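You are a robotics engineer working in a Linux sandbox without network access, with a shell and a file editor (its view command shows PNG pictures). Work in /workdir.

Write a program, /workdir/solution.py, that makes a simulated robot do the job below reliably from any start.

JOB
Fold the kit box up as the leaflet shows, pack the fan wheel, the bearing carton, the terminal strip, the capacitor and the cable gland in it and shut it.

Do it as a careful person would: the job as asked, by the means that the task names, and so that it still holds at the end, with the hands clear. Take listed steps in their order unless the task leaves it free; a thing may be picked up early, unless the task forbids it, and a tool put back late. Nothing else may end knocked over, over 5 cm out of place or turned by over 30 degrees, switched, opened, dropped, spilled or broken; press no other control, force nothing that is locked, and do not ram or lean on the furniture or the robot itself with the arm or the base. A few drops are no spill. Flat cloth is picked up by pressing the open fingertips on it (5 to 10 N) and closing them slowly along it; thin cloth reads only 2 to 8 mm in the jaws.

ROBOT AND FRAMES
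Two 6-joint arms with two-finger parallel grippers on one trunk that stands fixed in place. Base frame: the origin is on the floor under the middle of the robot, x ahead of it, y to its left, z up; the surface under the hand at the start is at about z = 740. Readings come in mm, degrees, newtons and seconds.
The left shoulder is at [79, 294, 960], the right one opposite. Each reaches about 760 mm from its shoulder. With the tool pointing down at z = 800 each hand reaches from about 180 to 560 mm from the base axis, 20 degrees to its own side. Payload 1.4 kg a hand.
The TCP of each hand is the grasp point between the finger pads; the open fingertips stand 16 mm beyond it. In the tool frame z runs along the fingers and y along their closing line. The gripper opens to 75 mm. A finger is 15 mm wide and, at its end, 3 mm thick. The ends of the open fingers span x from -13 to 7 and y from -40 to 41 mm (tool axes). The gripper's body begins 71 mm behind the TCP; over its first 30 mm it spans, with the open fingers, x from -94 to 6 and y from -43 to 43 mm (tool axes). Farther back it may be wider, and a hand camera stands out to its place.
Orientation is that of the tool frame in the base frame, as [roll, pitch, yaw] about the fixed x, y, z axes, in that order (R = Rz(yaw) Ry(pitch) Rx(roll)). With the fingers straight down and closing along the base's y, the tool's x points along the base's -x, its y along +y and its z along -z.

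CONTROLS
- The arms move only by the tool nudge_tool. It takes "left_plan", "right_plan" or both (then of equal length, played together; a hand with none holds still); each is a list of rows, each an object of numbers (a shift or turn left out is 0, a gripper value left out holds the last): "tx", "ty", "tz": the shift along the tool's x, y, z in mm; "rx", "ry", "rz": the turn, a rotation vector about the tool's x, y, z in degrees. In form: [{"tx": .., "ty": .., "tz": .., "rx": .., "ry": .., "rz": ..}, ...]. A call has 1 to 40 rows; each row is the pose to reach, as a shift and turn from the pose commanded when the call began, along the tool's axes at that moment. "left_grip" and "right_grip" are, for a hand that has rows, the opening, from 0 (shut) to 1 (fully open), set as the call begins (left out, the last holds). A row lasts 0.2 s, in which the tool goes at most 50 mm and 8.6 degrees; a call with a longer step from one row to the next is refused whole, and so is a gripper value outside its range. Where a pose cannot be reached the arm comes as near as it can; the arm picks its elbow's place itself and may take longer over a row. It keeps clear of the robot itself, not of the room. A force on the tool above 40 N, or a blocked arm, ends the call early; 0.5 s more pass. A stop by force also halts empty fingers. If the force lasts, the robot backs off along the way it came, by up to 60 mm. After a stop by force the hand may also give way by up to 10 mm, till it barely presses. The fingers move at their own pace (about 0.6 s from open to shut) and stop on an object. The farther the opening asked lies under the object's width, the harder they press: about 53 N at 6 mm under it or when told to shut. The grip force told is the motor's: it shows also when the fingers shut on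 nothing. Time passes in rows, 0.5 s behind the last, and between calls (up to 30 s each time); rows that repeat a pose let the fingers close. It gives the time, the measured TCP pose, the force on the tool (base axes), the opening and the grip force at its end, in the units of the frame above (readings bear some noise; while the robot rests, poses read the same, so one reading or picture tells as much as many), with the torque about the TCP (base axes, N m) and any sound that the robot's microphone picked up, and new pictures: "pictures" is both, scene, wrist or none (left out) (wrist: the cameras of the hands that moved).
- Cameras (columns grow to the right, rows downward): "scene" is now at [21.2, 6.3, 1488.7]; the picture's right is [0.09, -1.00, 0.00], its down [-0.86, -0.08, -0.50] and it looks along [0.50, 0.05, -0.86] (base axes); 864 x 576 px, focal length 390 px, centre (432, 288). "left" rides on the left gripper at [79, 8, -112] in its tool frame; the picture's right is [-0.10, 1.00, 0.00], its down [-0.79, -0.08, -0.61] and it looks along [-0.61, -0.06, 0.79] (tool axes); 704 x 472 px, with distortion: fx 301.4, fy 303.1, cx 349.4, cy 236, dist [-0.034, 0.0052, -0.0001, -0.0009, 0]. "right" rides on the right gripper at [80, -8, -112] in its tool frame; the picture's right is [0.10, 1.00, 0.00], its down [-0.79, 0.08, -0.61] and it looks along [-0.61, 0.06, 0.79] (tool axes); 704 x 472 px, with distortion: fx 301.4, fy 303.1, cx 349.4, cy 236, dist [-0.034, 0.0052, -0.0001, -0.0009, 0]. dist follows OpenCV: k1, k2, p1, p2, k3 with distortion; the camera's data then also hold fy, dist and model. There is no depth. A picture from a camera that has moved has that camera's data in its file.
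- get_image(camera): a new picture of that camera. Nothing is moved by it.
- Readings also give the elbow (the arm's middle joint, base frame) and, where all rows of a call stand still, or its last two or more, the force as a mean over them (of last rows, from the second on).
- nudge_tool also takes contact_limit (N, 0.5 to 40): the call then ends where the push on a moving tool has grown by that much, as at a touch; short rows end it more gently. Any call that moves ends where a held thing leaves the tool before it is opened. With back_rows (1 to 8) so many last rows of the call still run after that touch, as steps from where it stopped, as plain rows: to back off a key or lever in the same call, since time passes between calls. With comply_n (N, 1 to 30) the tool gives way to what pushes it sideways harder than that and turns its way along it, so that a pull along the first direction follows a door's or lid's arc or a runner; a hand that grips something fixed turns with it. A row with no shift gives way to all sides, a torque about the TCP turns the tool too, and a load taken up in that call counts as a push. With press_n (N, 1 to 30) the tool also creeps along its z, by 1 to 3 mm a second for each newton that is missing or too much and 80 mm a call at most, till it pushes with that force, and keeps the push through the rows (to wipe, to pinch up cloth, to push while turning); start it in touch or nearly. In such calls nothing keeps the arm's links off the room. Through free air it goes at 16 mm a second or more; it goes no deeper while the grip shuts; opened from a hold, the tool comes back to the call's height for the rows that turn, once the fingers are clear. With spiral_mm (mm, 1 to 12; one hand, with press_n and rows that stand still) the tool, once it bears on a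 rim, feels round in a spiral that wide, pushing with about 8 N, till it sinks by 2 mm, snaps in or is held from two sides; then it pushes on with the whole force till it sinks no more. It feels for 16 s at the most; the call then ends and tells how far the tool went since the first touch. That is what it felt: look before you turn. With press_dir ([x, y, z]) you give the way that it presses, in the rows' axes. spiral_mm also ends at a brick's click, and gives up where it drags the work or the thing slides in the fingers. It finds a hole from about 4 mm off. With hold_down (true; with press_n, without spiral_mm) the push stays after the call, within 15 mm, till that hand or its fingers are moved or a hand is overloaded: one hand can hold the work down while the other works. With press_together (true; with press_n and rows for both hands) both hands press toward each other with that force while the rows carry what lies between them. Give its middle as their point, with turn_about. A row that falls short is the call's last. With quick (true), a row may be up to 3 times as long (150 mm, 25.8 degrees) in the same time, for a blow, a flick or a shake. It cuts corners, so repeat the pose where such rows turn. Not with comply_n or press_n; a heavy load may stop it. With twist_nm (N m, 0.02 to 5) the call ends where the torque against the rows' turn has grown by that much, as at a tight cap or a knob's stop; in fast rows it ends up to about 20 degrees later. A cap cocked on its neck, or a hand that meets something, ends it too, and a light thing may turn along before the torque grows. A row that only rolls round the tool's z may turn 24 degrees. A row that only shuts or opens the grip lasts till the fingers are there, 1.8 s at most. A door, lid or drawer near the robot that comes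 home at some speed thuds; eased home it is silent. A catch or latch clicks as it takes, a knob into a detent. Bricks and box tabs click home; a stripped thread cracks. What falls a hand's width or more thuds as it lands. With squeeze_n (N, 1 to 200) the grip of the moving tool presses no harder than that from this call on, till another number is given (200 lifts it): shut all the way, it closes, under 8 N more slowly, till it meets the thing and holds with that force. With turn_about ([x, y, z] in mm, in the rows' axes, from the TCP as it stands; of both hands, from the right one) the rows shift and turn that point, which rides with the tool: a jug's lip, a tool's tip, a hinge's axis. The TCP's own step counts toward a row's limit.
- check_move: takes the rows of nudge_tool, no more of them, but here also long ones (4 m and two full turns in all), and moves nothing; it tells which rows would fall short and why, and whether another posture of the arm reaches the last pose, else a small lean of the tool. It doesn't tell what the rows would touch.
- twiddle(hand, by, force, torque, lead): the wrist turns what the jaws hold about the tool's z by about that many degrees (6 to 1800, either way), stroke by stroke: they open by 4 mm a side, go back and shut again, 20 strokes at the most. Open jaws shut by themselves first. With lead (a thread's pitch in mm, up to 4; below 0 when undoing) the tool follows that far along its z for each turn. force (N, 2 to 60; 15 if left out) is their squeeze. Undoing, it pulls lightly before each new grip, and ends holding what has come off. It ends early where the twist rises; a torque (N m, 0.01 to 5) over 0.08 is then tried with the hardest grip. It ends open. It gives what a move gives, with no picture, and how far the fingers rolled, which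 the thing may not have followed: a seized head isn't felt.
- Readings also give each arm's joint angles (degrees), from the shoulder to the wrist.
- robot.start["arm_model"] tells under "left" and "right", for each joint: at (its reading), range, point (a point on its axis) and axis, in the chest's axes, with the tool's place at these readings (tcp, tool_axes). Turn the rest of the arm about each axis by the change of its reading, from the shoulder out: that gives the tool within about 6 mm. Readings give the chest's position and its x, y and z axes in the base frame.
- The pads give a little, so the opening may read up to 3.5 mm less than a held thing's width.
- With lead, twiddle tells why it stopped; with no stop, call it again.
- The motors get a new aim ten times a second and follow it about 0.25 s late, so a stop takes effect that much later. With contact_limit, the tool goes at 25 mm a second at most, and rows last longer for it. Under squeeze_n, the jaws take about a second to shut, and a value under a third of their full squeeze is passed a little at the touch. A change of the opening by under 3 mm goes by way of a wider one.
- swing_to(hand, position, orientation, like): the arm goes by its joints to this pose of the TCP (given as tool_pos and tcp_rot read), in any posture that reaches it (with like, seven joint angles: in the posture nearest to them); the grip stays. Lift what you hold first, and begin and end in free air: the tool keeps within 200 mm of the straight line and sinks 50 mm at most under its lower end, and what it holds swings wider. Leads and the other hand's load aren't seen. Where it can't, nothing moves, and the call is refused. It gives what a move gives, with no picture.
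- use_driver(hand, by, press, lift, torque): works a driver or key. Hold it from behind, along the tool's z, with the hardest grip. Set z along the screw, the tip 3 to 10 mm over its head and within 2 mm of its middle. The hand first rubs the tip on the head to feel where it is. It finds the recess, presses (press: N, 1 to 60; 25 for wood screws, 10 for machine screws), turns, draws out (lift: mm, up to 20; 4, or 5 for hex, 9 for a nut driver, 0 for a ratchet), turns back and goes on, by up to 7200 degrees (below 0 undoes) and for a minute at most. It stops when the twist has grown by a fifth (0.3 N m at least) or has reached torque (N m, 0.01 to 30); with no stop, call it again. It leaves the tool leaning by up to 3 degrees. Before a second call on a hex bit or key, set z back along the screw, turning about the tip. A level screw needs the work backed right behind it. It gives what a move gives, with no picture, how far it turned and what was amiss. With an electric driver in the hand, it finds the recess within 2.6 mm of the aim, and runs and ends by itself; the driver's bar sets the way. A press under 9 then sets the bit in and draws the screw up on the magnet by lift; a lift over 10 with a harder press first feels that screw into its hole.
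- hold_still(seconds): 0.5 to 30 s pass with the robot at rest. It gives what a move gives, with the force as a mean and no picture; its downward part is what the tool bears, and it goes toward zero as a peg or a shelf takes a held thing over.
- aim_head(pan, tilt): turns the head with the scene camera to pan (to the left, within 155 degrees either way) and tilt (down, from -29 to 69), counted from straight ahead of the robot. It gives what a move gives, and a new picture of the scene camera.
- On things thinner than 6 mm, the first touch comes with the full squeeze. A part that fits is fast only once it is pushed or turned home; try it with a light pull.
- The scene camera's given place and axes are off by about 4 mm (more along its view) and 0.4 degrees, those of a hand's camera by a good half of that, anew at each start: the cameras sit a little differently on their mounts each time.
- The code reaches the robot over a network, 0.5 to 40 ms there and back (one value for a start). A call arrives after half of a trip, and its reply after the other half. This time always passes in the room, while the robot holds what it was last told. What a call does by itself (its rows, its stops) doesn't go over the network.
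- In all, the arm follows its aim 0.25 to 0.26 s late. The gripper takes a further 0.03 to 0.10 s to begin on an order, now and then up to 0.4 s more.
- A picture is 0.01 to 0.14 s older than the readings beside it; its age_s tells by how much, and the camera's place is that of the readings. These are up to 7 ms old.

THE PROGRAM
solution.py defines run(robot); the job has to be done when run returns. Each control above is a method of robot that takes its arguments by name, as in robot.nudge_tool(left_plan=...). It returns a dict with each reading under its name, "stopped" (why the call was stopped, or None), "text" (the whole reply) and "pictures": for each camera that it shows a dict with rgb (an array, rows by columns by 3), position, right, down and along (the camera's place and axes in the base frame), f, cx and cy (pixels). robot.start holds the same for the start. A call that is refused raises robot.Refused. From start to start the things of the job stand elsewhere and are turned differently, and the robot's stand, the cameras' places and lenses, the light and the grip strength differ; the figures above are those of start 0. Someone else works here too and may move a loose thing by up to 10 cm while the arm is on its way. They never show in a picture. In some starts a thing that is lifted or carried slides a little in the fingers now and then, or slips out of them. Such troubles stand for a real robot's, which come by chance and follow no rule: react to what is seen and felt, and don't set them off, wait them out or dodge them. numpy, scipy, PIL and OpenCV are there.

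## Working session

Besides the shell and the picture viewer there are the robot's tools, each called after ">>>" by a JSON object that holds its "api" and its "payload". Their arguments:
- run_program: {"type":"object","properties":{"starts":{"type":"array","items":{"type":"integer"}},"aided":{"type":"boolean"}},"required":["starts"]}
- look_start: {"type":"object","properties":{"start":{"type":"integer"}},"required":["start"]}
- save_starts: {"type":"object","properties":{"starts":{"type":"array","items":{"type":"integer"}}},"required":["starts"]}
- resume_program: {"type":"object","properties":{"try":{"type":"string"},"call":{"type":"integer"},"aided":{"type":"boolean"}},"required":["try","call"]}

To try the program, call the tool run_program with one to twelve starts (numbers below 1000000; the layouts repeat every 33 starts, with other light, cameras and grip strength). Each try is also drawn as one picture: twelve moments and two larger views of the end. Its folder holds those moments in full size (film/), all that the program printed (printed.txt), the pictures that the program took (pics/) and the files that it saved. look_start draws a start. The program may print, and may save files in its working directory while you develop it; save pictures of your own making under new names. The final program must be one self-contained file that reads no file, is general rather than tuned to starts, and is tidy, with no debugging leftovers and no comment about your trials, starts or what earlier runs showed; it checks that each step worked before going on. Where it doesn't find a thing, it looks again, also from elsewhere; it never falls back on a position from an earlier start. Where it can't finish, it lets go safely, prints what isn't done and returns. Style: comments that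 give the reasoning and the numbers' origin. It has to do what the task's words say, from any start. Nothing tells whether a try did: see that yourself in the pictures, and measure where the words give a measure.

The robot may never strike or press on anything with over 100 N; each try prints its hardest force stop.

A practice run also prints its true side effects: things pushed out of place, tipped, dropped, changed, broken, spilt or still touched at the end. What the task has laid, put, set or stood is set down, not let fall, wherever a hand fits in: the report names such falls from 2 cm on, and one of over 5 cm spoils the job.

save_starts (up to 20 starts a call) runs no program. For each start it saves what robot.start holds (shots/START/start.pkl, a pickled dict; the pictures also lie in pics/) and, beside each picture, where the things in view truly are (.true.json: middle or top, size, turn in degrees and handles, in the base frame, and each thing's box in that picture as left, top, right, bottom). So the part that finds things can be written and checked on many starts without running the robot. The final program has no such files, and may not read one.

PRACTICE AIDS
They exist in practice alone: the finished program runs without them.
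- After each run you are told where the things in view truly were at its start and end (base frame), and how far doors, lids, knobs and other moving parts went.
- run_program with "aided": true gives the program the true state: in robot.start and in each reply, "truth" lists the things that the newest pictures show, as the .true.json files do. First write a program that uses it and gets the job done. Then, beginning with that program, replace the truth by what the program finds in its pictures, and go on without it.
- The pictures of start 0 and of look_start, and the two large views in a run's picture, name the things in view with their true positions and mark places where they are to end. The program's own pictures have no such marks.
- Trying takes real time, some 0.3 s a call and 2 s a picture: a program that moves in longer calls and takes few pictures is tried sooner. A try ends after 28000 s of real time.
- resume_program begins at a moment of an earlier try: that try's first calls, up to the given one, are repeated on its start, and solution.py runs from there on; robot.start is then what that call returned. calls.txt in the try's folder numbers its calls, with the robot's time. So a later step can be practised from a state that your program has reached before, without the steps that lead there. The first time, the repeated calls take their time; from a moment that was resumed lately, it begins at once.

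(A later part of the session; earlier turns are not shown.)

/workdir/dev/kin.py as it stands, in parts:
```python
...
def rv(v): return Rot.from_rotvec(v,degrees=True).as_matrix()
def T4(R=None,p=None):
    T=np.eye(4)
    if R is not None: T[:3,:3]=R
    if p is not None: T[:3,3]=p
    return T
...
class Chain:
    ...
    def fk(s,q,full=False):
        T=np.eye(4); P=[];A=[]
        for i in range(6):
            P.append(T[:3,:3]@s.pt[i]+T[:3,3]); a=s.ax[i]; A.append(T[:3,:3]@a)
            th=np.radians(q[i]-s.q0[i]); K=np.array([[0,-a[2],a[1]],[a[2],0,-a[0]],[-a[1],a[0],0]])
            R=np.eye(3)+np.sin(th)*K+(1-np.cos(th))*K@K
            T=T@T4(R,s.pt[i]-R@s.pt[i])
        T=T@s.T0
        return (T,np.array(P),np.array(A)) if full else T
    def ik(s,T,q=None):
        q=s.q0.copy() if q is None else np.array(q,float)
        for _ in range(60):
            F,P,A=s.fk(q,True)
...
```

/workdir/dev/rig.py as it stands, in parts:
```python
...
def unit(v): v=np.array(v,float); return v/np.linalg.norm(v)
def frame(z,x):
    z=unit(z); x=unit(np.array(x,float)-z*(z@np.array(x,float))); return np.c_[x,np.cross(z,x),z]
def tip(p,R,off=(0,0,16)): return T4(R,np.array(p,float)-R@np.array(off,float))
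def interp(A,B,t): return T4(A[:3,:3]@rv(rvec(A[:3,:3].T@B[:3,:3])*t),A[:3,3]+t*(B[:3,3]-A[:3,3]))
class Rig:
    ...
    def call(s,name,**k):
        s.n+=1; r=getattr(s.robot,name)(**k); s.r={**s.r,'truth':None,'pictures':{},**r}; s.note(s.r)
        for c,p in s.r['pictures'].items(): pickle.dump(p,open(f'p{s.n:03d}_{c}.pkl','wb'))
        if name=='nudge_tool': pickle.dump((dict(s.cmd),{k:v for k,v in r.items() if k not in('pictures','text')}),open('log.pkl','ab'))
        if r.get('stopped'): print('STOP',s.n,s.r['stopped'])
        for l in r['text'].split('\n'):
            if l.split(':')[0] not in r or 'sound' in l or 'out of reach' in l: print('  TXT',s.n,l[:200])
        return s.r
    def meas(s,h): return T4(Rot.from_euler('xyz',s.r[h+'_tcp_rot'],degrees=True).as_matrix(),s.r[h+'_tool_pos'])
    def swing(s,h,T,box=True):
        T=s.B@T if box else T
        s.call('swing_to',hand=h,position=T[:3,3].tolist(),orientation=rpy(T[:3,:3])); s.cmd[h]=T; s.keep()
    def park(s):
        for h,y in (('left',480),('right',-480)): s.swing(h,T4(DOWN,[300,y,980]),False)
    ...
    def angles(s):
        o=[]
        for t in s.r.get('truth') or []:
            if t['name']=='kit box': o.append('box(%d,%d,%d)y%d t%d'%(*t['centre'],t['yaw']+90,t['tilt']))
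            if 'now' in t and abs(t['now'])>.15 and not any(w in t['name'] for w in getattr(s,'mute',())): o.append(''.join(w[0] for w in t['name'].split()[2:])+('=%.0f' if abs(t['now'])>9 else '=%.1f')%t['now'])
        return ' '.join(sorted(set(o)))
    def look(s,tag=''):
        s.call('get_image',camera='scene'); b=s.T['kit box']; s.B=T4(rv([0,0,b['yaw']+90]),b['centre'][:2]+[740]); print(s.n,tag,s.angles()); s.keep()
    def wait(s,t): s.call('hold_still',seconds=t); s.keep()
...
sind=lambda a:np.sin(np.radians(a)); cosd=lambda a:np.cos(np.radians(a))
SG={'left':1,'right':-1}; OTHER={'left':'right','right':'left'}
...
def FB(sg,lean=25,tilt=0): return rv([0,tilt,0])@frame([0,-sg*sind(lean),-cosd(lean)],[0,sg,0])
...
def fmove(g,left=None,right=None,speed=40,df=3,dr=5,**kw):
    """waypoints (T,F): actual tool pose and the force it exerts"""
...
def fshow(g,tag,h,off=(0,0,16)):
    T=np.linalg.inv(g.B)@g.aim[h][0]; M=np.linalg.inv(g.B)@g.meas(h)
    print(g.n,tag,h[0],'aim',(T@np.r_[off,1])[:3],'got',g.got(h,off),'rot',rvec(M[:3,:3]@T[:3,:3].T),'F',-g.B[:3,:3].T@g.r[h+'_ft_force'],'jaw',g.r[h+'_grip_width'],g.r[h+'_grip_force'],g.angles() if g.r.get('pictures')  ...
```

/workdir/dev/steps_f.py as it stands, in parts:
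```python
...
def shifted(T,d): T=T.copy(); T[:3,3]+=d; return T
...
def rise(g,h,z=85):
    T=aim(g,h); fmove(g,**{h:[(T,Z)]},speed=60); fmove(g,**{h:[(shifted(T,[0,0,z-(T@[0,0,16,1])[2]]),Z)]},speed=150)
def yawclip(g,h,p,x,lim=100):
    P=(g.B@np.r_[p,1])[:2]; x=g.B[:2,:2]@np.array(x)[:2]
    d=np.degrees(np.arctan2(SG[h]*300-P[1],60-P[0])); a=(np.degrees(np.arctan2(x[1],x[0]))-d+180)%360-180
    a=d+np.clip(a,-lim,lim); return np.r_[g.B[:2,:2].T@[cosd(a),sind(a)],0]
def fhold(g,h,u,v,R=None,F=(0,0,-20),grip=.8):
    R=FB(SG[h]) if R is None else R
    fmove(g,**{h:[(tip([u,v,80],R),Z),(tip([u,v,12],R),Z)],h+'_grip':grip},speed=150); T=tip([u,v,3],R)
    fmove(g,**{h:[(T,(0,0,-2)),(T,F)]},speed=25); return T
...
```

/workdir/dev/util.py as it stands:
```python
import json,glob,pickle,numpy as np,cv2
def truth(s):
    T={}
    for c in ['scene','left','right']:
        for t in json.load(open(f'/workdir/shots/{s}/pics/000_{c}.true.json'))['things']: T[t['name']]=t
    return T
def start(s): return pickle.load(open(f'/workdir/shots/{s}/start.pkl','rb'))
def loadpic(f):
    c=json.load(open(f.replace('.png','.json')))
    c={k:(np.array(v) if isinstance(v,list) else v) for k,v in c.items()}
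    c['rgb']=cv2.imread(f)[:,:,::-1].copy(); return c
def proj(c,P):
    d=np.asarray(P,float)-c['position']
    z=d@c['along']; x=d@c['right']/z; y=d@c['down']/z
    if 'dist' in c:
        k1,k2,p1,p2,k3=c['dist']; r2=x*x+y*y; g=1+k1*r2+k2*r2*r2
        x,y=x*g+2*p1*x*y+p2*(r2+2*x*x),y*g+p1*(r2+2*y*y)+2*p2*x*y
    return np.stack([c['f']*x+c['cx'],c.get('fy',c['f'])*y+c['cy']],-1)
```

```bash
cd /workdir; cat > dev/s2.py <<'E'
from steps_f import Z,shifted,aim,rise,yawclip,fhold
from rig import *
UP=np.array([0,0,1.])
class Hinge:
    def __init__(s,g,h,p,e,lam=None):
        s.g=g; s.h=h; s.p=np.r_[p,0.]; s.e=np.r_[unit(e),0]; x=np.cross(s.e,UP)
        P=(g.B@np.r_[s.p,1])[:2]; d=np.array([60,SG[h]*300])-P if lam is None else np.array([0,SG[h]])
        s.x=x*np.sign((g.B[:2,:2]@x[:2])@d); s.dr=0; s.lam=lam or 0
    def y(s,rho): return s.e*cosd(rho)+UP*sind(rho)
    def R(s,rho):
        z=s.e*sind(rho)-UP*cosd(rho); return frame(z*cosd(s.lam)-s.x*sind(s.lam),s.x)
    def W(s,d,z,rho,G,N=0,share=1,fe=0):
        y=s.y(rho+s.dr); c=s.p+s.e*d+UP*z+y*G/2; F=-N*UP+fe*s.e
        return tip(c,s.R(rho+s.dr)),np.r_[F,np.cross(y*G/2*(1-2*share),F)]
    def C(s,d,z,rho,fe=0,fz=0,M=0,G=0):
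        y=s.y(rho+s.dr); c=s.p+s.e*d+UP*z-y*G/2; F=fz*UP+fe*s.e
        return tip(c,s.R(rho+s.dr)),np.r_[F,np.cross(y*G/2,F)+M*np.cross(s.e,UP)]
    def A(s,th,r,rho=None,fe=0,fz=0,M=0,G=0,w=0):
        return s.C(r*cosd(th)+w*sind(th),1.5+r*sind(th)-w*cosd(th),th-90 if rho is None else rho,fe,fz,M,G)
    def state(s):
        g=s.g; M=np.linalg.inv(g.B)@g.meas(s.h); z=M[:3,2]; rho=np.degrees(np.arctan2(z@s.e,-z[2])); G=g.r[s.h+'_grip_width']
        c=(M@[0,0,16,1])[:3]-s.p; i=c-s.y(rho)*G/2; o=c+s.y(rho)*G/2
        return rho,G,np.array([i@s.e,i[2]]),np.array([o@s.e,o[2]])
    def show(s,tag):
        g=s.g; rho,G,i,o=s.state(); F=-g.B[:3,:3].T@g.r[s.h+'_ft_force']
        print(g.n,tag,'rho %.0f G %.1f S %.0f'%(rho,G,g.r[s.h+'_grip_force']),*(['in',i] if G>5 else []),'out',o,'F',np.array([F@s.e,F[2]]),g.angles() if g.r.get('pictures') else '')
    def go(s,*pts,grip=None,tag=None,**k):
        if grip is not None: k[s.h+'_grip']=grip/75
        if tag: k.setdefault('pics','scene')
        ok=fmove(s.g,**{s.h:list(pts)},**k)
        if tag: s.show(tag)
        return ok
def pinch_up(K,L,top=19,S=22,N=25,t=2):
    g=K.g; K.dr=0
    K.go(K.C(L+7,12,-7,G=75),grip=75,speed=150)
    K.go(K.C(L+7,0,-7,0,-2,G=75),K.C(L-1,0,-7,-4,-2,G=75),speed=15); d=K.state()[3][0]-75
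    K.go(K.W(d,3,-2,75,6,.4,-4),K.W(d,3,-2,75,N,.5,-4),speed=25,df=4); K.dr=K.state()[0]+2
    K.go(K.W(d,3,-2,75,N,.75,-6),grip=0,squeeze_n=8)
    K.go(K.W(d,3,-2,75,N,.8,-6),K.W(d,3,-2,75,N,1,-6),K.W(d,3,1,75,N,1,-6),grip=0,squeeze_n=17,dr=2,tag='sq')
    K.go(K.W(d,3,top,71,N,1,-5),grip=0,squeeze_n=S,dr=2,tag='roll'); ok=K.state()[3][0]>.45*L; g.wait(t)
    K.go(K.W(d,3,top,71,4),grip=75,squeeze_n=200,df=8); K.dr=0
    K.go(K.C(L-30,35,10),K.C(L+5,35,-10),speed=120,dr=8)
    return ok
def side(g,h):
    sg=SG[h]; o=OTHER[h]; K=Hinge(g,h,(0,sg*111.5),(0,sg))
    g.swing(h,K.W(-24,70,0,75)[0]); g.swing(o,tip([15,-sg*70,90],FB(-sg,28))); fhold(g,o,15,-sg*70,FB(-sg,28),F=(0,sg*3,-20),grip=.7)
    for i in range(3):
        if pinch_up(K,45): break
    K.go(K.C(60,35,-10),K.C(56,12,-30),grip=0,speed=100,dr=8)
    K.go(K.C(52,1,-30,0,-1),speed=15)
    K.go(K.C(44,2,-30,-4,0),K.C(39,12,-30,-6,2),K.A(50,34,-25,-5,2,w=3),speed=30)
    A=lambda a,f,r=31: K.A(a,r,-15,-f*sind(a),f*cosd(a),w=3)
    K.go(A(75,5),A(90,5),A(105,5.5),A(120,6,28),A(135,7.5,26),A(153,13,26),tag='over'); g.wait(10)
    K.go(A(120,3),A(100,1),K.C(25,35,-15),K.C(25,85,-5),speed=80); g.look('side')
def ear(g,h,e,top=146,t=5):
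    sg=SG[h]
    def P(a,f=0,z=14,r=33):
        d=np.array([e*cosd(a),-sg*sind(a),0]); N=lambda a:np.array([-e*sind(a),-sg*cosd(a),0]); b=max(a,0); n=N(b)
        p=np.array([e*63.2,sg*111.5,z])+r*d-N(a)*(6.5 if e>0 else 4.5)
        x=N(45+b*.7) if e>0 else yawclip(g,h,p,[-e*cosd(b),sg*sind(b)],108)
        lean=np.interp(b,[0,70],[15,4] if e>0 else [27,13])
        return tip(p,frame(n*sind(lean)-UP*cosd(lean),x)),f*N(a)
    def go(*pts,**k): fmove(g,**{h:list(pts)},**k)
    g.swing(h,P(-35,0,85,40)[0]); go(P(-35,r=40),speed=120,**{h+'_grip':0})
    go(*[P(a,np.interp(a,[-15,10],[0,1.6])) for a in np.linspace(-30,top,15)],speed=60,dr=8,pics='scene'); fshow(g,'ear',h); g.wait(t)
    go(*[P(a,np.interp(a,[100,top],[0,1.6])) for a in np.linspace(top,70,7)[1:]],P(70,0,85),speed=100,dr=8)
def upright(g,h,t=2):
    K=Hinge(g,h,(0,SG[h]*111.5),(0,SG[h]))
    g.swing(h,K.C(30,85,-10)[0]); K.go(K.C(30,32,-10),K.C(6,32,-10,-.5),K.C(0,32,-10,-1.5),speed=80); g.wait(t)
    K.go(K.C(30,32,-10),K.C(30,85,-10),speed=120); g.look('upright')
def slide(g,h,x,y,th,u=0,v=0,N=14):
    sg=SG[h]; R=FB(sg,10); g.swing(h,tip([u,v,90],R)); T=fhold(g,h,u,v,R,F=(0,0,-N),grip=1)
    M0=np.linalg.inv(g.B)@g.meas(h); D=np.linalg.inv(g.B)@T4(rv([0,0,th]),[x,y,740]); T2=D@T
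    d=unit((T2-T)[:3,3]); fmove(g,**{h:[(T,.4*N*d-N*UP),(T2,.45*N*d-N*UP)]},speed=60,pics='scene'); fshow(g,'slide',h)
    T3=np.linalg.inv(g.B)@g.meas(h); fmove(g,**{h:[(T3,Z),(shifted(T3,[0,0,80]),Z)]},speed=100); g.look('slid')
def drag(g,h,x,y,th):
    K=Hinge(g,h,(0,SG[h]*111.5),(0,SG[h])); g.swing(h,K.C(2,85,0)[0]); K.go(K.C(2,20,0),grip=35,speed=120); K.go(K.C(2,20,0),grip=0)
    D=np.linalg.inv(g.B)@T4(rv([0,0,th]),[x,y,740]); T=D@K.C(0,21,0)[0]; K.go((T,Z),speed=80); K.go((T,Z),grip=30); K.go((shifted(T,[0,0,70]),Z),speed=150); g.look('dragged')
def chain(b,a,s,w=0):
    m=(a+b)/2; return 45.1*cosd(b)+6.9*cosd(m)+s*cosd(a)+w*sind(a),1.5+45.1*sind(b)+6.9*sind(m)+s*sind(a)-w*cosd(a)
def lift_front(g,h='right'):
    sg=SG[h]; o=OTHER[h]; K=Hinge(g,h,(-66.5,sg*30),(-1,0),22); G=35
    g.swing(h,K.C(108,90,0)[0]); g.swing(o,tip([15,-sg*35,90],FB(-sg))); fhold(g,o,15,-sg*35,F=(-4,0,-22))
    for t,top in ((-7,22),(-12,45)):
        K.go(K.C(108,12,t,G=G),speed=150,grip=G); K.go(K.C(104,1,t,0,-2,G=G),K.C(96,1,t,-3,-2,G=G),K.C(95,1,t,-8.5,-4,G=G),speed=20)
        K.go(K.C(95,6,t,-8.5,1,G=G),K.C(94,22,t,-8.5,1,G=G),*([K.C(86,top,t,-7,2,G=G)] if top>30 else []),speed=25,tag='lift')
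        K.go(K.C(92,top,t,G=G),K.C(110,top,t,G=G),speed=100); g.look('rest')
    t=-22
    K.go(K.C(106,12,t,G=G),speed=100); K.go(K.C(100,3,t,G=G),K.C(92,3,t,-4,0,G=G),K.C(84,22,t,-6,2,G=G),K.C(*chain(45,62,22,1.5),t,-5,2,G=G),speed=30,tag='62')
    K.go(K.C(*chain(58,78,18,1.5),t,-5,-1,G=G),tag='78')
    K.go(K.C(*chain(58,78,18),-12,-4,0),grip=0,speed=80,pics='both',tag='pinch'); rise(g,o); g.swing(o,tip([0,-sg*170,110],FB(-sg)))
    K.lam=30
    K.go(K.C(*chain(35,100,18),10,0,-6,250),tag='100'); K.go(K.C(*chain(15,128,18),38,0,-9,330),pics='both',tag='128'); g.wait(5)
    K.go(K.C(*chain(25,85,18),-5),tag='back'); K.go(K.C(*chain(25,85,18),-5),grip=30); K.go(K.C(55,110,-5),speed=120); g.look('prefold')
E
cat > solution.py <<'E'
import sys; sys.path.insert(0,'/workdir/dev')
from s2 import *
def run(robot):
    g=Rig(robot); g.park(); g.look('start'); slide(g,'right',378,0,0); g.mute=('wall',)
    for h in ('right','left'):
        o=OTHER[h]; g.swing(h,tip([0,SG[h]*200,100],FB(SG[h]))); side(g,h); ear(g,h,1); ear(g,h,-1); upright(g,h); rise(g,o); g.mute=('wall',h)
    g.swing('right',tip([0,-200,100],FB(-1))); drag(g,'left',410,0,0); g.mute=('back',); lift_front(g)
E
```

```text
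(no output)
```

>>> {"api": "run_program", "payload": {"starts": [2], "aided": true}}

```text
start 2: the program ran to its end; ended at 240 s after 121 calls; force stops 0; side effects: none; picture: runs/048_start2/film.png
truly, at the start (base frame, mm): kit box middle [417.0, -13.0, 741.0], turned -98.0 degrees; fan wheel middle [566.0, -423.0, 749.0], turned -169.0 degrees; kit box inside top [418.0, -13.0, 743.0], turned -98.0 degrees; bearing carton middle [265.0, 294.0, 748.0], turned 178.0 degrees; terminal strip middle [558.0, 206.0, 751.0], turned -131.0 degrees; capacitor middle [339.0, 214.0, 749.0], turned 88.0 degrees; cable gland middle [454.0, -399.0, 751.0], turned 80.0 degrees; kit box right front ear middle [307.0, -133.0, 741.0], turned to -0.0 degrees (shut 90.0, open 0.0); kit box left front ear middle [344.0, 132.0, 741.0], turned to -0.0 degrees (shut 90.0, open 0.0); kit box right side middle [398.0, -146.0, 741.0], turned to 0.0 degrees (shut 90.0, open 0.0); kit box front wall middle [328.0, -1.0, 741.0], turned to -0.0 degrees (shut 90.0, open 0.0); kit box wall top middle [303.0, 3.0, 741.0], turned to -0.0 degrees (shut 90.0, open 0.0); kit box inner wall middle [277.0, 6.0, 741.0], turned to -0.0 degrees (shut 90.0, open 0.0); kit box left side middle [435.0, 120.0, 741.0], turned to 0.0 degrees (shut 90.0, open 0.0); kit box right back ear middle [486.0, -158.0, 741.0], turned to 0.0 degrees (shut 90.0, open 0.0); kit box left back ear middle [523.0, 108.0, 741.0], turned to 0.0 degrees (shut 90.0, open 0.0)
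truly, at the end (base frame, mm): kit box middle [385.0, -3.0, 741.0], turned -93.0 degrees; fan wheel middle [566.0, -423.0, 749.0], turned -169.0 degrees; kit box inside top [387.0, -3.0, 743.0], turned -93.0 degrees; bearing carton middle [265.0, 294.0, 748.0], turned 178.0 degrees; terminal strip middle [558.0, 206.0, 751.0], turned -131.0 degrees; capacitor middle [339.0, 214.0, 749.0], turned 88.0 degrees; cable gland middle [454.0, -399.0, 751.0], turned 80.0 degrees; kit box left side middle [393.0, 131.0, 745.0], turned to 8.3 degrees (shut 90.0, open 0.0); kit box left back ear middle [482.0, 125.0, 745.0], turned to 0.3 degrees (shut 90.0, open 0.0); kit box left front ear middle [301.0, 136.0, 745.0], turned to 0.0 degrees (shut 90.0, open 0.0); kit box inner wall middle [245.0, 6.0, 742.0], turned to -0.0 degrees (shut 90.0, open 0.0); kit box wall top middle [270.0, 4.0, 742.0], turned to -0.0 degrees (shut 90.0, open 0.0); kit box right front ear middle [315.0, -84.0, 766.0], turned to 85.9 degrees (shut 90.0, open 0.0); kit box front wall middle [296.0, 2.0, 742.0], turned to 0.0 degrees (shut 90.0, open 0.0); kit box left lid wing middle [568.0, 110.0, 742.0], turned to 0.0 degrees (shut 90.0, open 0.0); kit box back wall middle [474.0, -8.0, 742.0], turned to 0.0 degrees (shut 90.0, open 0.0)
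truly, parts that move: kit box right front ear turns from 90 (shut) to 0 (open) degrees: -0 at the start, -21.8 to 147.2 on the way, 85.9 at the end; kit box left front ear turns from 90 (shut) to 0 (open) degrees: -0 at the start, -0 to -0 on the way, 0 at the end; kit box right side turns from 90 (shut) to 0 (open) degrees: 0 at the start, 0 to 143.9 on the way, 85.7 at the end; kit box front wall turns from 90 (shut) to 0 (open) degrees: -0 at the start, -0 to 0.1 on the way, 0 at the end; kit box wall top turns from 90 (shut) to 0 (open) degrees: -0 at the start, -0 to -0 on the way, -0 at the end; kit box inner wall turns from 90 (shut) to 0 (open) degrees: -0 at the start, -0 to -0 on the way, -0 at the end; kit box left side turns from 90 (shut) to 0 (open) degrees: 0 at the start, 0 to 31.4 on the way, 8.3 at the end; kit box right back ear turns from 90 (shut) to 0 (open) degrees: 0 at the start, -21.8 to 165.3 on the way, 96.6 at the end
.2] jaw 0.0 40.5 box(384,-3,741)y-4 t0 lbe=0.3 ls=8.2
76 ear l aim [-38.4  89.3  14. ] got [-35.3  95.9  16. ] rot [ 1.3 -0.9 -0.2] F [ 1.3 -1.2  0.1] jaw 0.0 40.5 box(384,-3,741)y-3 t0 lbe=0.3 ls=8.3
83 upright box(385,-3,741)y-3 t0 lbe=0.3 ls=8.3
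93 dragged box(385,-3,741)y-3 t0 rbe=97 rfe=86 rs=86
  TXT 98 right hand out of reach, approached as far as the arm can: row 2 (row 2: the arm would meet the robot's body; short by 30.0 mm and 3.0 degrees)
100 lift rho -15 G 35.1 S 0 in [18.4 96.9] out [52.3 87.8] F [-0.3  0.1] box(385,-3,741)y-3 t0 ls=8.3 rfe=86
102 rest box(385,-3,741)y-3 t0 ls=8.3 rfe=86
  TXT 104 right hand out of reach, approached as far as the arm can: row 2 (row 2: the arm would meet the robot's body; short by 5.0 mm and 0.0 degrees)
105 lift rho -8 G 35.1 S 0 in [ 64.2 116. ] out [ 99.  111.4] F [-0.8  0.1] box(385,-3,741)y-3 t0 ls=8.3 rfe=86
  TXT 106 right hand out of reach, approached as far as the arm can: row 4 (row 4: the arm would meet the robot's body; short by 20.0 mm and 0.0 degrees)
107 rest box(385,-3,741)y-3 t0 ls=8.3 rfe=86
  TXT 108 right hand out of reach, approached as far as the arm can: row 1 (row 1: the arm would meet the robot's body; short by 15.0 mm and 5.0 degrees)
  TXT 109 right hand out of reach, approached as far as the arm can: row 2 (row 2: the arm would meet the robot's body; short by 3.0 mm and 0.0 degrees)
109 62 rho 3 G 35.1 S 0 in [110.2 100.2] out [145.3 101.8] F [ 0.  -0.3] box(385,-3,741)y-3 t0 ls=8.3 rfe=86
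110 78 rho 5 G 35.1 S 0 in [104.6  88.7] out [139.6  91.5] F [0.  0.3] box(385,-3,741)y-3 t0 ls=8.3 rfe=86
  TXT 111 right hand out of reach, approached as far as the arm can: row 2 (row 2: the arm would meet the robot's body; short by 6.0 mm and 4.0 degrees)
111 pinch rho 11 G 0.0 S 43 out [132.   90.1] F [-0.8 -0.7] box(385,-3,741)y-3 t0 ls=8.3 rfe=86
  TXT 115 right hand out of reach, approached as far as the arm can: row 2 (row 2: the arm would meet the robot's body; short by 6.0 mm and 3.0 degrees)
115 100 rho 21 G 0.0 S 43 out [148.9  85. ] F [-1.6  0.7] box(385,-3,741)y-3 t0 ls=8.3 rfe=86 rs=86
116 128 rho 43 G 0.0 S 43 out [137.3  55.6] F [-0.6  0. ] box(385,-3,741)y-3 t0 ls=8.3 rfe=86 rs=86
  TXT 118 right hand out of reach, approached as far as the arm can: row 9 (row 9: the arm would meet the robot's body; short by 7.0 mm and 7.0 degrees)
118 back rho 12 G 0.0 S 43 out [147.4  83.9] F [ 0.2 -0.1] box(385,-3,741)y-3 t0 ls=8.3 rfe=86 rs=86
121 prefold box(385,-3,741)y-3 t0 ls=8.3 rfe=86
```

```bash
cd /workdir; head -26 $(ls -d runs/* | tail -1)/printed.txt | cut -c1-200
```

```text
3 start box(417,-13,741)y-8 t0
7 slide r aim [-40.4   7.4   3. ] got [-46.6   7.3   3.1] rot [ 0.5  2.1 -0.6] F [ -4.6  -0.4 -11.7] jaw 74.8 0.0 box(383,-3,741)y-3 t0 ls=0.3 rbe=0.3 rs=0.4
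9 slid box(383,-3,741)y-3 t0 ls=0.3 rbe=0.3 rs=0.4
19 sq rho -0 G 74.6 S 15 in [-31.3   1.9] out [43.3  1.7] F [ -7.2 -24.7] box(383,-3,741)y-3 t0 lbe=0.3 ls=0.3 rbe=0.3 rs=4.8
20 roll rho 19 G 61.4 S 10 in [-23.2   3. ] out [34.8 23.1] F [ -5.5 -21.7] box(383,-3,741)y-3 t0 lbe=0.3 ls=0.3 rbe=0.3 rs=34
27 over rho -16 G 0.0 S 42 out [-24.1  21.4] F [ -5. -10.] box(383,-3,741)y-4 t0 lbe=0.3 ls=0.3 rbe=-11 rfe=-11 rs=140
30 side box(383,-3,741)y-4 t0 lbe=0.3 ls=0.3 rbe=-8.7 rfe=-8.7 rs=85
33 ear r aim [ 39.5 -87.7  14. ] got [ 33.  -94.9  12.5] rot [-1.4  1.5 -0.4] F [-2.  -2.1  0.1] jaw 0.0 41.9 box(383,-3,741)y-4 t0 lbe=0.3 ls=0.3 rbe=165 rfe=-8.7 rs=80
38 ear r aim [-38.4 -89.3  14. ] got [-35.6 -93.   15.8] rot [-0.8 -0.6  0.2] F [-0.3 -0.8 -0.1] jaw 0.0 42.0 box(383,-3,741)y-4 t0 lbe=0.3 ls=0.3 rbe=97 rfe=147 rs=84
45 upright box(383,-3,741)y-4 t0 lbe=0.3 ls=0.3 rbe=97 rfe=86 rs=86
57 sq rho 1 G 72.1 S 16 in [-35.7  -1.9] out [36.4 -0.1] F [ -8.1 -22.3] box(384,-4,741)y-4 t0 lbe=0.3 ls=3.4
58 roll rho 20 G 58.7 S 11 in [-27.6   0.1] out [27.4 20.5] F [ -6.1 -22. ] box(384,-4,741)y-4 t0 lbe=0.3 ls=31
65 over rho -17 G 0.0 S 40 out [-36.7   0.9] F [-0.8 -3. ] box(384,-4,741)y-4 t0 lbe=0.3 ls=8.2
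68 side box(384,-3,741)y-4 t0 lbe=0.3 ls=8.2
71 ear l aim [39.5 87.7 14. ] got [29.5 98.3 11. ] rot [2.  2.5 0.7] F [-0.9  0.6  0.2] jaw 0.0 40.5 box(384,-3,741)y-4 t0 lbe=0.3 ls=8.2
76 ear l aim [-38.4  89.3  14. ] got [-35.3  95.9  16. ] rot [ 1.3 -0.9 -0.2] F [ 1.3 -1.2  0.1] jaw 0.0 40.5 box(384,-3,741)y-3 t0 lbe=0.3 ls=8.3
83 upright box(385,-3,741)y-3 t0 lbe=0.3 ls=8.3
93 dragged box(385,-3,741)y-3 t0 rbe=97 rfe=86 rs=86
  TXT 98 right hand out of reach, approached as far as the arm can: row 2 (row 2: the arm would meet the robot's body; short by 30.0 mm and 3.0 degrees)
100 lift rho -15 G 35.1 S 0 in [18.4 96.9] out [52.3 87.8] F [-0.3  0.1] box(385,-3,741)y-3 t0 ls=8.3 rfe=86
102 rest box(385,-3,741)y-3 t0 ls=8.3 rfe=86
  TXT 104 right hand out of reach, approached as far as the arm can: row 2 (row 2: the arm would meet the robot's body; short by 5.0 mm and 0.0 degrees)
105 lift rho -8 G 35.1 S 0 in [ 64.2 116. ] out [ 99.  111.4] F [-0.8  0.1] box(385,-3,741)y-3 t0 ls=8.3 rfe=86
  TXT 106 right hand out of reach, approached as far as the arm can: row 4 (row 4: the arm would meet the robot's body; short by 20.0 mm and 0.0 degrees)
107 rest box(385,-3,741)y-3 t0 ls=8.3 rfe=86
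  TXT 108 right hand out of reach, approached as far as the arm can: row 1 (row 1: the arm would meet the robot's body; short by 15.0 mm and 5.0 degrees)
```

```bash
cd /workdir; python - <<'E'
s=open('dev/s2.py').read()
s=s.replace("speed=15); d=K.state()[3][0]-75\n","speed=15); K.p=K.p+K.e*(K.state()[3][0]-(L-2.8)); d=K.state()[3][0]-75\n")
a=s.index("    for i in range(3):\n        if pinch_up"); b=s.index("    A=lambda a,f,r=31")
s=s[:a]+'''    for i in range(4):
        if not pinch_up(K,45): continue
        K.go(K.C(60,35,-10),K.C(56,12,-27),grip=0,speed=100,dr=8)
        K.go(K.C(52,1,-27,0,-1.5),speed=15)
        K.go(K.C(43,1,-27,-3,-1),K.C(42,1,-27,-6.5,-1),K.C(38,12,-27,-7,2),K.A(50,34,-25,-5.5,2,w=3),speed=30,tag='50')
        if K.state()[3][0]>12: break
        K.go(K.C(20,45,-10),K.C(52,45,-10),speed=100)
'''+s[b:]
s=s.replace("speed=80); g.look('side')","speed=80); g.look('side'); assert ang(g,h+' side')>75")
s=s.replace("class Hinge:","def ang(g,n): return g.T['kit box '+n]['now']\nclass Hinge:")
s=s.replace("def ear(g,h,e,top=146,t=5):\n","def ear(g,h,e,t=5):\n    top=146 if e<0 else 137\n")
open('dev/s2.py','w').write(s)
s=open('dev/rig.py').read()
s=s.replace("abs(t['now'])>.15","abs(t['now'])>1.5").replace("print('  TXT',s.n,l[:200])","print('  TXT',s.n,l[:200].replace('hand out of reach, approached as far as the arm can: ',''))").replace("'box(%d,%d,%d)y%d t%d'%(*t['centre'],t['yaw']+90,t['tilt'])","'box(%d,%d,%d)'%(*t['centre'][:2],t['yaw']+90)+(' tilt%d'%t['tilt'] if t['tilt']>1 else '')")
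open('dev/rig.py','w').write(s)
E
```

```text
(no output)
```

>>> {"api": "run_program", "payload": {"starts": [2], "aided": true}}

```text
start 2: the program ran to its end; ended at 260 s after 130 calls; force stops 0; side effects: none; picture: runs/049_start2/film.png
truly, at the start (base frame, mm): kit box middle [417.0, -13.0, 741.0], turned -98.0 degrees; fan wheel middle [566.0, -423.0, 749.0], turned -169.0 degrees; kit box inside top [418.0, -13.0, 743.0], turned -98.0 degrees; bearing carton middle [265.0, 294.0, 748.0], turned 178.0 degrees; terminal strip middle [558.0, 206.0, 751.0], turned -131.0 degrees; capacitor middle [339.0, 214.0, 749.0], turned 88.0 degrees; cable gland middle [454.0, -399.0, 751.0], turned 80.0 degrees; kit box right front ear middle [307.0, -133.0, 741.0], turned to -0.0 degrees (shut 90.0, open 0.0); kit box left front ear middle [344.0, 132.0, 741.0], turned to -0.0 degrees (shut 90.0, open 0.0); kit box right side middle [398.0, -146.0, 741.0], turned to 0.0 degrees (shut 90.0, open 0.0); kit box front wall middle [328.0, -1.0, 741.0], turned to -0.0 degrees (shut 90.0, open 0.0); kit box wall top middle [303.0, 3.0, 741.0], turned to -0.0 degrees (shut 90.0, open 0.0); kit box inner wall middle [277.0, 6.0, 741.0], turned to -0.0 degrees (shut 90.0, open 0.0); kit box left side middle [435.0, 120.0, 741.0], turned to 0.0 degrees (shut 90.0, open 0.0); kit box right back ear middle [486.0, -158.0, 741.0], turned to 0.0 degrees (shut 90.0, open 0.0); kit box left back ear middle [523.0, 108.0, 741.0], turned to 0.0 degrees (shut 90.0, open 0.0)
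truly, at the end (base frame, mm): kit box middle [408.0, 1.0, 741.0], turned -90.0 degrees; fan wheel middle [566.0, -423.0, 749.0], turned -169.0 degrees; kit box inside top [410.0, 1.0, 743.0], turned -90.0 degrees; bearing carton middle [265.0, 294.0, 748.0], turned 178.0 degrees; terminal strip middle [558.0, 206.0, 751.0], turned -131.0 degrees; capacitor middle [339.0, 214.0, 749.0], turned 88.0 degrees; cable gland middle [454.0, -399.0, 751.0], turned 80.0 degrees; kit box right front ear middle [342.0, -82.0, 765.0], turned to 86.9 degrees (shut 90.0, open 0.0); kit box left side middle [409.0, 114.0, 764.0], turned to 86.9 degrees (shut 90.0, open 0.0); kit box wall top middle [293.0, 2.0, 742.0], turned to -0.0 degrees (shut 90.0, open 0.0); kit box inner wall middle [267.0, 2.0, 742.0], turned to -0.0 degrees (shut 90.0, open 0.0); kit box front wall middle [319.0, 2.0, 742.0], turned to 0.0 degrees (shut 90.0, open 0.0); kit box left back ear middle [470.0, 88.0, 765.0], turned to 93.7 degrees (shut 90.0, open 0.0); kit box left front ear middle [345.0, 86.0, 766.0], turned to 88.5 degrees (shut 90.0, open 0.0); kit box right side middle [407.0, -111.0, 764.0], turned to 88.0 degrees (shut 90.0, open 0.0); kit box right back ear middle [471.0, -86.0, 765.0], turned to 89.6 degrees (shut 90.0, open 0.0)
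truly, parts that move: kit box right front ear turns from 90 (shut) to 0 (open) degrees: -0 at the start, -31.1 to 148.4 on the way, 86.9 at the end; kit box left front ear turns from 90 (shut) to 0 (open) degrees: -0 at the start, -26.8 to 151.4 on the way, 88.5 at the end; kit box right side turns from 90 (shut) to 0 (open) degrees: 0 at the start, 0 to 147.4 on the way, 88 at the end; kit box front wall turns from 90 (shut) to 0 (open) degrees: -0 at the start, -0 to 0.1 on the way, 0 at the end; kit box wall top turns from 90 (shut) to 0 (open) degrees: -0 at the start, -0 to -0 on the way, -0 at the end; kit box inner wall turns from 90 (shut) to 0 (open) degrees: -0 at the start, -0 to -0 on the way, -0 at the end; kit box left side turns from 90 (shut) to 0 (open) degrees: 0 at the start, 0 to 145.7 on the way, 86.9 at the end; kit box right back ear turns from 90 (shut) to 0 (open) degrees: 0 at the start, -31 to 153.9 on the way, 89.6 at the end
ho -25 G 0.2 S 42 out [30. 26.] F [-8.2 -2.7] box(385,-3,-3) rs=44
27 over rho -17 G 0.2 S 42 out [-29.   23.7] F [ -5.7 -11.8] box(385,-3,-3) rbe=-16 rfe=-16 rs=143
30 side box(385,-3,-3) rbe=-14 rfe=-14 rs=87
33 ear r aim [ 43.5 -84.2  14. ] got [ 37.1 -90.6  12.2] rot [-1.1  1.8 -0.7] F [-1.8 -1.7  0.5] jaw 0.2 42.0 box(385,-4,-3) rbe=154 rfe=-14 rs=82
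38 ear r aim [-38.4 -89.3  14. ] got [-36.1 -93.1  15.4] rot [-0.9 -0.6  0.2] F [-0.3 -0.   0.7] jaw 0.2 41.8 box(385,-4,-3) rbe=90 rfe=148 rs=85
45 upright box(386,-4,-3) rbe=90 rfe=87 rs=88
57 sq rho 1 G 73.4 S 16 in [-31.7  -2. ] out [41.7 -0.4] F [ -6.1 -22.2] box(386,-4,-3) ls=3.3
58 roll rho 17 G 43.0 S 0 in [-33.4  -0.3] out [ 7.8 12.1] F [ -3.1 -20. ] box(386,-4,-3) ls=2.5
66 sq rho 2 G 73.5 S 16 in [-31.5  -2.2] out [42. -0.] F [ -7.  -24.1] box(386,-4,-3) ls=6.2
67 roll rho 21 G 58.4 S 10 in [-22.6  -0.1] out [32.1 20.3] F [ -6.1 -19.2] box(386,-4,-3) ls=34
73 50 rho -25 G 0.1 S 44 out [28.3 29.2] F [-5.8 -1.1] box(386,-4,-3) ls=51
74 over rho -17 G 0.1 S 45 out [-30.1  21.3] F [ -4.6 -12.2] box(386,-4,-3) lbe=-14 lfe=-14 ls=142
77 side box(386,-4,-3) lbe=-12 lfe=-12 ls=86
80 ear l aim [43.5 84.2 14. ] got [36.7 88.6 11.5] rot [1.  1.9 0.5] F [-1.3  0.8 -0.7] jaw 0.1 44.7 box(386,-4,-3) lbe=160 lfe=-12 ls=82
85 ear l aim [-38.4  89.3  14. ] got [-39.4  92.   14.3] rot [ 0.3  0.1 -0.1] F [ 1.6 -0.  -0.2] jaw 0.1 44.4 box(387,-4,-3) lbe=94 lfe=151 ls=79
92 upright box(387,-4,-3) lbe=94 lfe=88 ls=87
102 dragged box(408,2,-1) rbe=90 rfe=87 rs=88
109 lift rho -21 G 35.1 S 0 in [ 4.6 55.1] out [37.4 42.6] F [-0.3  0.4] box(407,2,-1) lfe=88 ls=87 rfe=87 rs=88
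111 rest box(407,2,-1) lfe=88 ls=87 rfe=87
114 lift rho -24 G 35.1 S 0 in [ 6.8 78.5] out [39.  64.4] F [-0.3  0.3] box(407,2,-1) lfe=88 ls=87 rfe=87 rs=88
116 rest box(407,2,-1) lfe=88 ls=87 rfe=87
118 62 rho -31 G 35.1 S 0 in [-15.4  95.7] out [14.7 77.7] F [0.7 0.4] box(407,2,-1) lfe=88 ls=87 rfe=87 rs=88
119 78 rho -29 G 35.1 S 0 in [-25.8  94.3] out [ 4.9 77.2] F [-0.7  0.2] box(407,2,-1) lfe=88 ls=87 rfe=87 rs=88
120 pinch rho -19 G 0.0 S 43 out [ 5.8 76.4] F [ 1.1 -0.2] box(407,2,-1) lfe=88 ls=87 rfe=87 rs=88
124 100 rho 12 G 0.0 S 43 out [50.8 36.9] F [ 0.2 -1.1] box(408,2,-1) lfe=88 ls=87 rfe=87 rs=88
125 128 rho 36 G 0.0 S 43 out [35.6 14.3] F [-2.7 -2.8] box(408,1,-1) lfe=88 ls=87 rfe=94 rs=92
127 back rho -5 G 0.0 S 43 out [47.  41.4] F [0.6 0.9] box(408,1,0) lfe=88 ls=87 rfe=87 rs=88
130 prefold box(408,1,0) lfe=88 ls=87 rfe=87 rs=88
```

```bash
cd /workdir; python - <<'E'
s=open('dev/s2.py').read()
a=s.index("    for t,top in ((-7,22)"); b=s.index("    t=-22\n")
s=s[:a]+'''    good=0
    for i in range(6):
        t,top=((0,22),(-10,45))[good]
        K.go(K.C(110,12,t),speed=150,grip=0); K.go(K.C(106,1,t,0,-2),K.C(98.5,1,t,-3,-2),K.C(97.5,1,t,-8.5,-5),speed=20); K.show('pre')
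        K.go(K.C(97.5,6,t,-8.5,1),K.C(97,22,t,-8.5,1),*([K.C(88,top,t,-7,2)] if top>30 else []),speed=25,tag='lift')
        good+=K.state()[3][0]>68
        K.go(K.C(94,top,t),K.C(112,top,t),speed=100); g.look('rest')
        if good==2: break
    assert good==2
'''+s[b:]
s=s.replace("K.go(K.C(106,12,t,G=G),speed=100)","K.go(K.C(106,12,t,G=G),speed=100,grip=G)")
open('dev/s2.py','w').write(s)
E
cat > solution.py <<'E'
import sys; sys.path.insert(0,'/workdir/dev')
from s2 import *
def run(robot):
    g=Rig(robot,('049',102)); g.mute=(); g.look('resumed'); assert min(ang(g,'left side'),ang(g,'right side'))>80
    g.mute=('back','side','ear'); lift_front(g)
E
```

```text
(no output)
```

>>> {"api": "resume_program", "payload": {"try": "049_start2", "call": 102, "aided": true}}

```text
start 2: the program crashed; ended at 267 s after 35 calls; force stops 0; side effects: kit box is still touched; picture: runs/050_start2/film.png
truly, at the start (base frame, mm): kit box middle [417.0, -13.0, 741.0], turned -98.0 degrees; fan wheel middle [566.0, -423.0, 749.0], turned -169.0 degrees; kit box inside top [418.0, -13.0, 743.0], turned -98.0 degrees; bearing carton middle [265.0, 294.0, 748.0], turned 178.0 degrees; terminal strip middle [558.0, 206.0, 751.0], turned -131.0 degrees; capacitor middle [339.0, 214.0, 749.0], turned 88.0 degrees; cable gland middle [454.0, -399.0, 751.0], turned 80.0 degrees; kit box right front ear middle [307.0, -133.0, 741.0], turned to -0.0 degrees (shut 90.0, open 0.0); kit box left front ear middle [344.0, 132.0, 741.0], turned to -0.0 degrees (shut 90.0, open 0.0); kit box right side middle [398.0, -146.0, 741.0], turned to 0.0 degrees (shut 90.0, open 0.0); kit box front wall middle [328.0, -1.0, 741.0], turned to -0.0 degrees (shut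 90.0, open 0.0); kit box wall top middle [303.0, 3.0, 741.0], turned to -0.0 degrees (shut 90.0, open 0.0); kit box inner wall middle [277.0, 6.0, 741.0], turned to -0.0 degrees (shut 90.0, open 0.0); kit box left side middle [435.0, 120.0, 741.0], turned to 0.0 degrees (shut 90.0, open 0.0); kit box right back ear middle [486.0, -158.0, 741.0], turned to 0.0 degrees (shut 90.0, open 0.0); kit box left back ear middle [523.0, 108.0, 741.0], turned to 0.0 degrees (shut 90.0, open 0.0)
truly, at the end (base frame, mm): kit box middle [413.0, 1.0, 741.0], turned -88.0 degrees; fan wheel middle [566.0, -423.0, 749.0], turned -169.0 degrees; kit box inside top [414.0, 1.0, 743.0], turned -88.0 degrees; bearing carton middle [265.0, 294.0, 748.0], turned 178.0 degrees; terminal strip middle [558.0, 206.0, 751.0], turned -131.0 degrees; capacitor middle [339.0, 214.0, 749.0], turned 88.0 degrees; cable gland middle [454.0, -399.0, 751.0], turned 80.0 degrees; kit box left back ear middle [472.0, 90.0, 765.0], turned to 93.7 degrees (shut 90.0, open 0.0); kit box left side middle [410.0, 114.0, 764.0], turned to 86.6 degrees (shut 90.0, open 0.0); kit box inner wall middle [272.0, -3.0, 742.0], turned to -0.2 degrees (shut 90.0, open 0.0); kit box left front ear middle [346.0, 84.0, 766.0], turned to 88.1 degrees (shut 90.0, open 0.0); kit box back wall middle [502.0, 4.0, 741.0], turned to 0.2 degrees (shut 90.0, open 0.0); kit box wall top middle [298.0, -2.0, 742.0], turned to -0.2 degrees (shut 90.0, open 0.0); kit box front wall middle [324.0, -1.0, 742.0], turned to 0.2 degrees (shut 90.0, open 0.0); kit box right front ear middle [350.0, -85.0, 765.0], turned to 86.0 degrees (shut 90.0, open 0.0); kit box right back ear middle [479.0, -84.0, 765.0], turned to 89.5 degrees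 (shut 90.0, open 0.0)
truly, parts that move: kit box right front ear turns from 90 (shut) to 0 (open) degrees: -0 at the start, -28.4 to 148.2 on the way, 86 at the end; kit box left front ear turns from 90 (shut) to 0 (open) degrees: -0 at the start, -26.2 to 150.7 on the way, 88.1 at the end; kit box right side turns from 90 (shut) to 0 (open) degrees: 0 at the start, 0 to 146.8 on the way, 87.4 at the end; kit box front wall turns from 90 (shut) to 0 (open) degrees: -0 at the start, -0.1 to 6.5 on the way, 0.2 at the end; kit box wall top turns from 90 (shut) to 0 (open) degrees: -0 at the start, -0.2 to 4.3 on the way, -0.2 at the end; kit box inner wall turns from 90 (shut) to 0 (open) degrees: -0 at the start, -0.2 to 3.7 on the way, -0.2 at the end; kit box left side turns from 90 (shut) to 0 (open) degrees: 0 at the start, 0 to 145.5 on the way, 86.6 at the end; kit box right back ear turns from 90 (shut) to 0 (open) degrees: 0 at the start, -28.3 to 154 on the way, 89.5 at the end
103 resumed box(408,3,0) lbe=94 lfe=88 ls=87 rbe=90 rfe=86 rs=87
109 pre rho -1 G 0.0 S 44 out [94.1  3.3] F [-6.6 -2.8] 
110 lift rho -3 G 0.0 S 44 out [88.2 21.4] F [-6.4  0.1] box(409,2,0) fw=6.5 iw=3.7 wt=4.3
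112 rest box(409,2,0)
114 pre rho -11 G 0.0 S 45 out [94.1  3.1] F [-9.2 -7.5] 
115 lift rho -22 G 0.0 S 44 out [42.3 67.1] F [-0.5  0.6] box(411,2,1)
117 rest box(411,2,1)
119 pre rho -12 G 0.0 S 44 out [91.3  3.4] F [-7.4 -3.1] 
120 lift rho -20 G 0.0 S 45 out [47.3 67.6] F [-1.   0.7] box(413,1,2)
122 rest box(413,1,2)
124 pre rho -20 G 0.0 S 45 out [57.7 14.6] F [-0.6  0.1] 
125 lift rho -22 G 0.0 S 45 out [40.7 68.7] F [-0.2  0.7] box(413,1,2)
127 rest box(413,1,2)
129 pre rho -17 G 0.0 S 45 out [64.9 10.7] F [ 0.1 -0.3] 
130 lift rho -22 G 0.0 S 44 out [40.6 69.3] F [-0.6  0.7] box(413,1,2)
132 rest box(413,1,2)
134 pre rho -19 G 0.0 S 44 out [56.8 13.2] F [-0.3  0.2] 
135 lift rho -22 G 0.0 S 44 out [39.8 69.5] F [ 0.3 -0.1] box(413,1,2)
137 rest box(413,1,2)
Traceback (most recent call last):
  File "solution.py", line 5, in run
    g.mute=('back','side','ear'); lift_front(g)
                                  ~~~~~~~~~~^^^
  File "/workdir/dev/s2.py", line 96, in lift_front
    assert good==2
           ^^^^^^^
AssertionError
```

```bash
cd /workdir; python - <<'E'
s=open('dev/s2.py').read()
a=s.index("    good=0\n"); b=s.index("    t=-22\n")
s=s[:a]+'''    good=0
    for i in range(5):
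        t,top=((0,36),(-4,58))[good]; F=11.5
        K.go(K.C(110,12,t),speed=150,grip=0); K.go(K.C(106,1,t,0,-2),K.C(98.5,1,t,-3,-2),K.C(97.5,1,t,-6,-4),speed=20); K.show('pre')
        d=K.state()[3][0]-3
        P=lambda z,F,fz: K.C(d-97.5+np.sqrt(97.5**2-z*z),z,t,-F,fz)
        K.go(P(1,F,-4),P(6,F,1),P(20,F,0),P(36,F-1,-1),*([P(top,8,0)] if top>40 else []),speed=25,tag='lift')
        ok=K.state()[3][0]>np.sqrt(d*d-top*top)-18; good+=ok
        if ok: g.wait(2)
        K.go(K.C(96,top,t),K.C(112,top,t),speed=100); g.look('rest')
        if good==2: break
    assert good==2
'''+s[b:]
s=s.replace("fhold(g,o,15,-sg*35,F=(-4,0,-22))","fhold(g,o,15,-sg*35,F=(-4,0,-25))")
open('dev/s2.py','w').write(s)
E
```

```text
(no output)
```

>>> {"api": "resume_program", "payload": {"try": "049_start2", "call": 102, "aided": true}}

```text
start 2: the program crashed; ended at 270 s after 31 calls; force stops 0; side effects: kit box is still touched; picture: runs/051_start2/film.png
truly, at the start (base frame, mm): kit box middle [417.0, -13.0, 741.0], turned -98.0 degrees; fan wheel middle [566.0, -423.0, 749.0], turned -169.0 degrees; kit box inside top [418.0, -13.0, 743.0], turned -98.0 degrees; bearing carton middle [265.0, 294.0, 748.0], turned 178.0 degrees; terminal strip middle [558.0, 206.0, 751.0], turned -131.0 degrees; capacitor middle [339.0, 214.0, 749.0], turned 88.0 degrees; cable gland middle [454.0, -399.0, 751.0], turned 80.0 degrees; kit box right front ear middle [307.0, -133.0, 741.0], turned to -0.0 degrees (shut 90.0, open 0.0); kit box left front ear middle [344.0, 132.0, 741.0], turned to -0.0 degrees (shut 90.0, open 0.0); kit box right side middle [398.0, -146.0, 741.0], turned to 0.0 degrees (shut 90.0, open 0.0); kit box front wall middle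 [328.0, -1.0, 741.0], turned to -0.0 degrees (shut 90.0, open 0.0); kit box wall top middle [303.0, 3.0, 741.0], turned to -0.0 degrees (shut 90.0, open 0.0); kit box inner wall middle [277.0, 6.0, 741.0], turned to -0.0 degrees (shut 90.0, open 0.0); kit box left side middle [435.0, 120.0, 741.0], turned to 0.0 degrees (shut 90.0, open 0.0); kit box right back ear middle [486.0, -158.0, 741.0], turned to 0.0 degrees (shut 90.0, open 0.0); kit box left back ear middle [523.0, 108.0, 741.0], turned to 0.0 degrees (shut 90.0, open 0.0)
truly, at the end (base frame, mm): kit box middle [421.0, 2.0, 741.0], turned -86.0 degrees; fan wheel middle [566.0, -423.0, 749.0], turned -169.0 degrees; kit box inside top [422.0, 2.0, 743.0], turned -86.0 degrees; bearing carton middle [265.0, 294.0, 748.0], turned 178.0 degrees; terminal strip middle [558.0, 206.0, 751.0], turned -131.0 degrees; capacitor middle [339.0, 214.0, 749.0], turned 88.0 degrees; cable gland middle [454.0, -399.0, 751.0], turned 80.0 degrees; kit box left back ear middle [476.0, 93.0, 765.0], turned to 93.6 degrees (shut 90.0, open 0.0); kit box left side middle [413.0, 114.0, 764.0], turned to 86.6 degrees (shut 90.0, open 0.0); kit box left front ear middle [351.0, 81.0, 766.0], turned to 88.1 degrees (shut 90.0, open 0.0); kit box inner wall middle [280.0, -8.0, 743.0], turned to 0.3 degrees (shut 90.0, open 0.0); kit box back wall middle [510.0, 8.0, 742.0], turned to 0.3 degrees (shut 90.0, open 0.0); kit box wall top middle [306.0, -6.0, 742.0], turned to 0.5 degrees (shut 90.0, open 0.0); kit box front wall middle [331.0, -5.0, 742.0], turned to 0.9 degrees (shut 90.0, open 0.0); kit box right front ear middle [361.0, -87.0, 765.0], turned to 86.1 degrees (shut 90.0, open 0.0); kit box right back ear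 middle [490.0, -81.0, 765.0], turned to 89.5 degrees (shut 90.0, open 0.0)
truly, parts that move: kit box right front ear turns from 90 (shut) to 0 (open) degrees: -0 at the start, -0 to 86.2 on the way, 86.1 at the end; kit box left front ear turns from 90 (shut) to 0 (open) degrees: -0 at the start, -0 to 88.2 on the way, 88.1 at the end; kit box right side turns from 90 (shut) to 0 (open) degrees: 0 at the start, 0 to 87.4 on the way, 87.3 at the end; kit box front wall turns from 90 (shut) to 0 (open) degrees: -0 at the start, -0 to 10.5 on the way, 0.9 at the end; kit box wall top turns from 90 (shut) to 0 (open) degrees: -0 at the start, -0.2 to 8.7 on the way, 0.5 at the end; kit box inner wall turns from 90 (shut) to 0 (open) degrees: -0 at the start, -0 to 7.7 on the way, 0.3 at the end; kit box left side turns from 90 (shut) to 0 (open) degrees: 0 at the start, 0 to 86.8 on the way, 86.6 at the end; kit box right back ear turns from 90 (shut) to 0 (open) degrees: 0 at the start, 0 to 89.7 on the way, 89.5 at the end
103 resumed box(408,3,0) lbe=94 lfe=88 ls=87 rbe=90 rfe=86 rs=87
109 pre rho -2 G 0.1 S 44 out [93.  3.] F [-6.3 -5.3] 
110 lift rho -3 G 0.1 S 44 out [74.4 33. ] F [-10.   -0.2] box(416,2,2) fw=10 iw=7.7 wt=8.7
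113 rest box(417,2,2)
115 pre rho -6 G 0.1 S 44 out [91.7  4.1] F [-5.8 -8. ] 
116 lift rho -17 G 0.1 S 45 out [14.5 76.8] F [0.5 0.3] box(420,2,4)
118 rest box(420,2,4)
120 pre rho -12 G 0.1 S 45 out [65.9  8.9] F [-0.1  0.6] 
121 lift rho -18 G 0.1 S 44 out [-14.  79.] F [-1.3  0.1] box(420,2,4)
123 rest box(420,2,4)
125 pre rho -12 G 0.1 S 44 out [65.6  9.2] F [-1.  -0.8] 
126 lift rho -18 G 0.1 S 44 out [-15.2  79.9] F [-0.8  0.4] box(420,2,4)
128 rest box(420,2,4)
130 pre rho -4 G 0.1 S 44 out [103.6   2.6] F [-6.5 -7.1] 
131 lift rho -17 G 0.1 S 45 out [25.3 78.6] F [-0.5  0.6] box(421,2,4)
133 rest box(421,2,4)
Traceback (most recent call last):
  File "solution.py", line 5, in run
    g.mute=('back','side','ear'); lift_front(g)
                                  ~~~~~~~~~~^^^
  File "/workdir/dev/s2.py", line 99, in lift_front
    assert good==2
           ^^^^^^^
AssertionError
```

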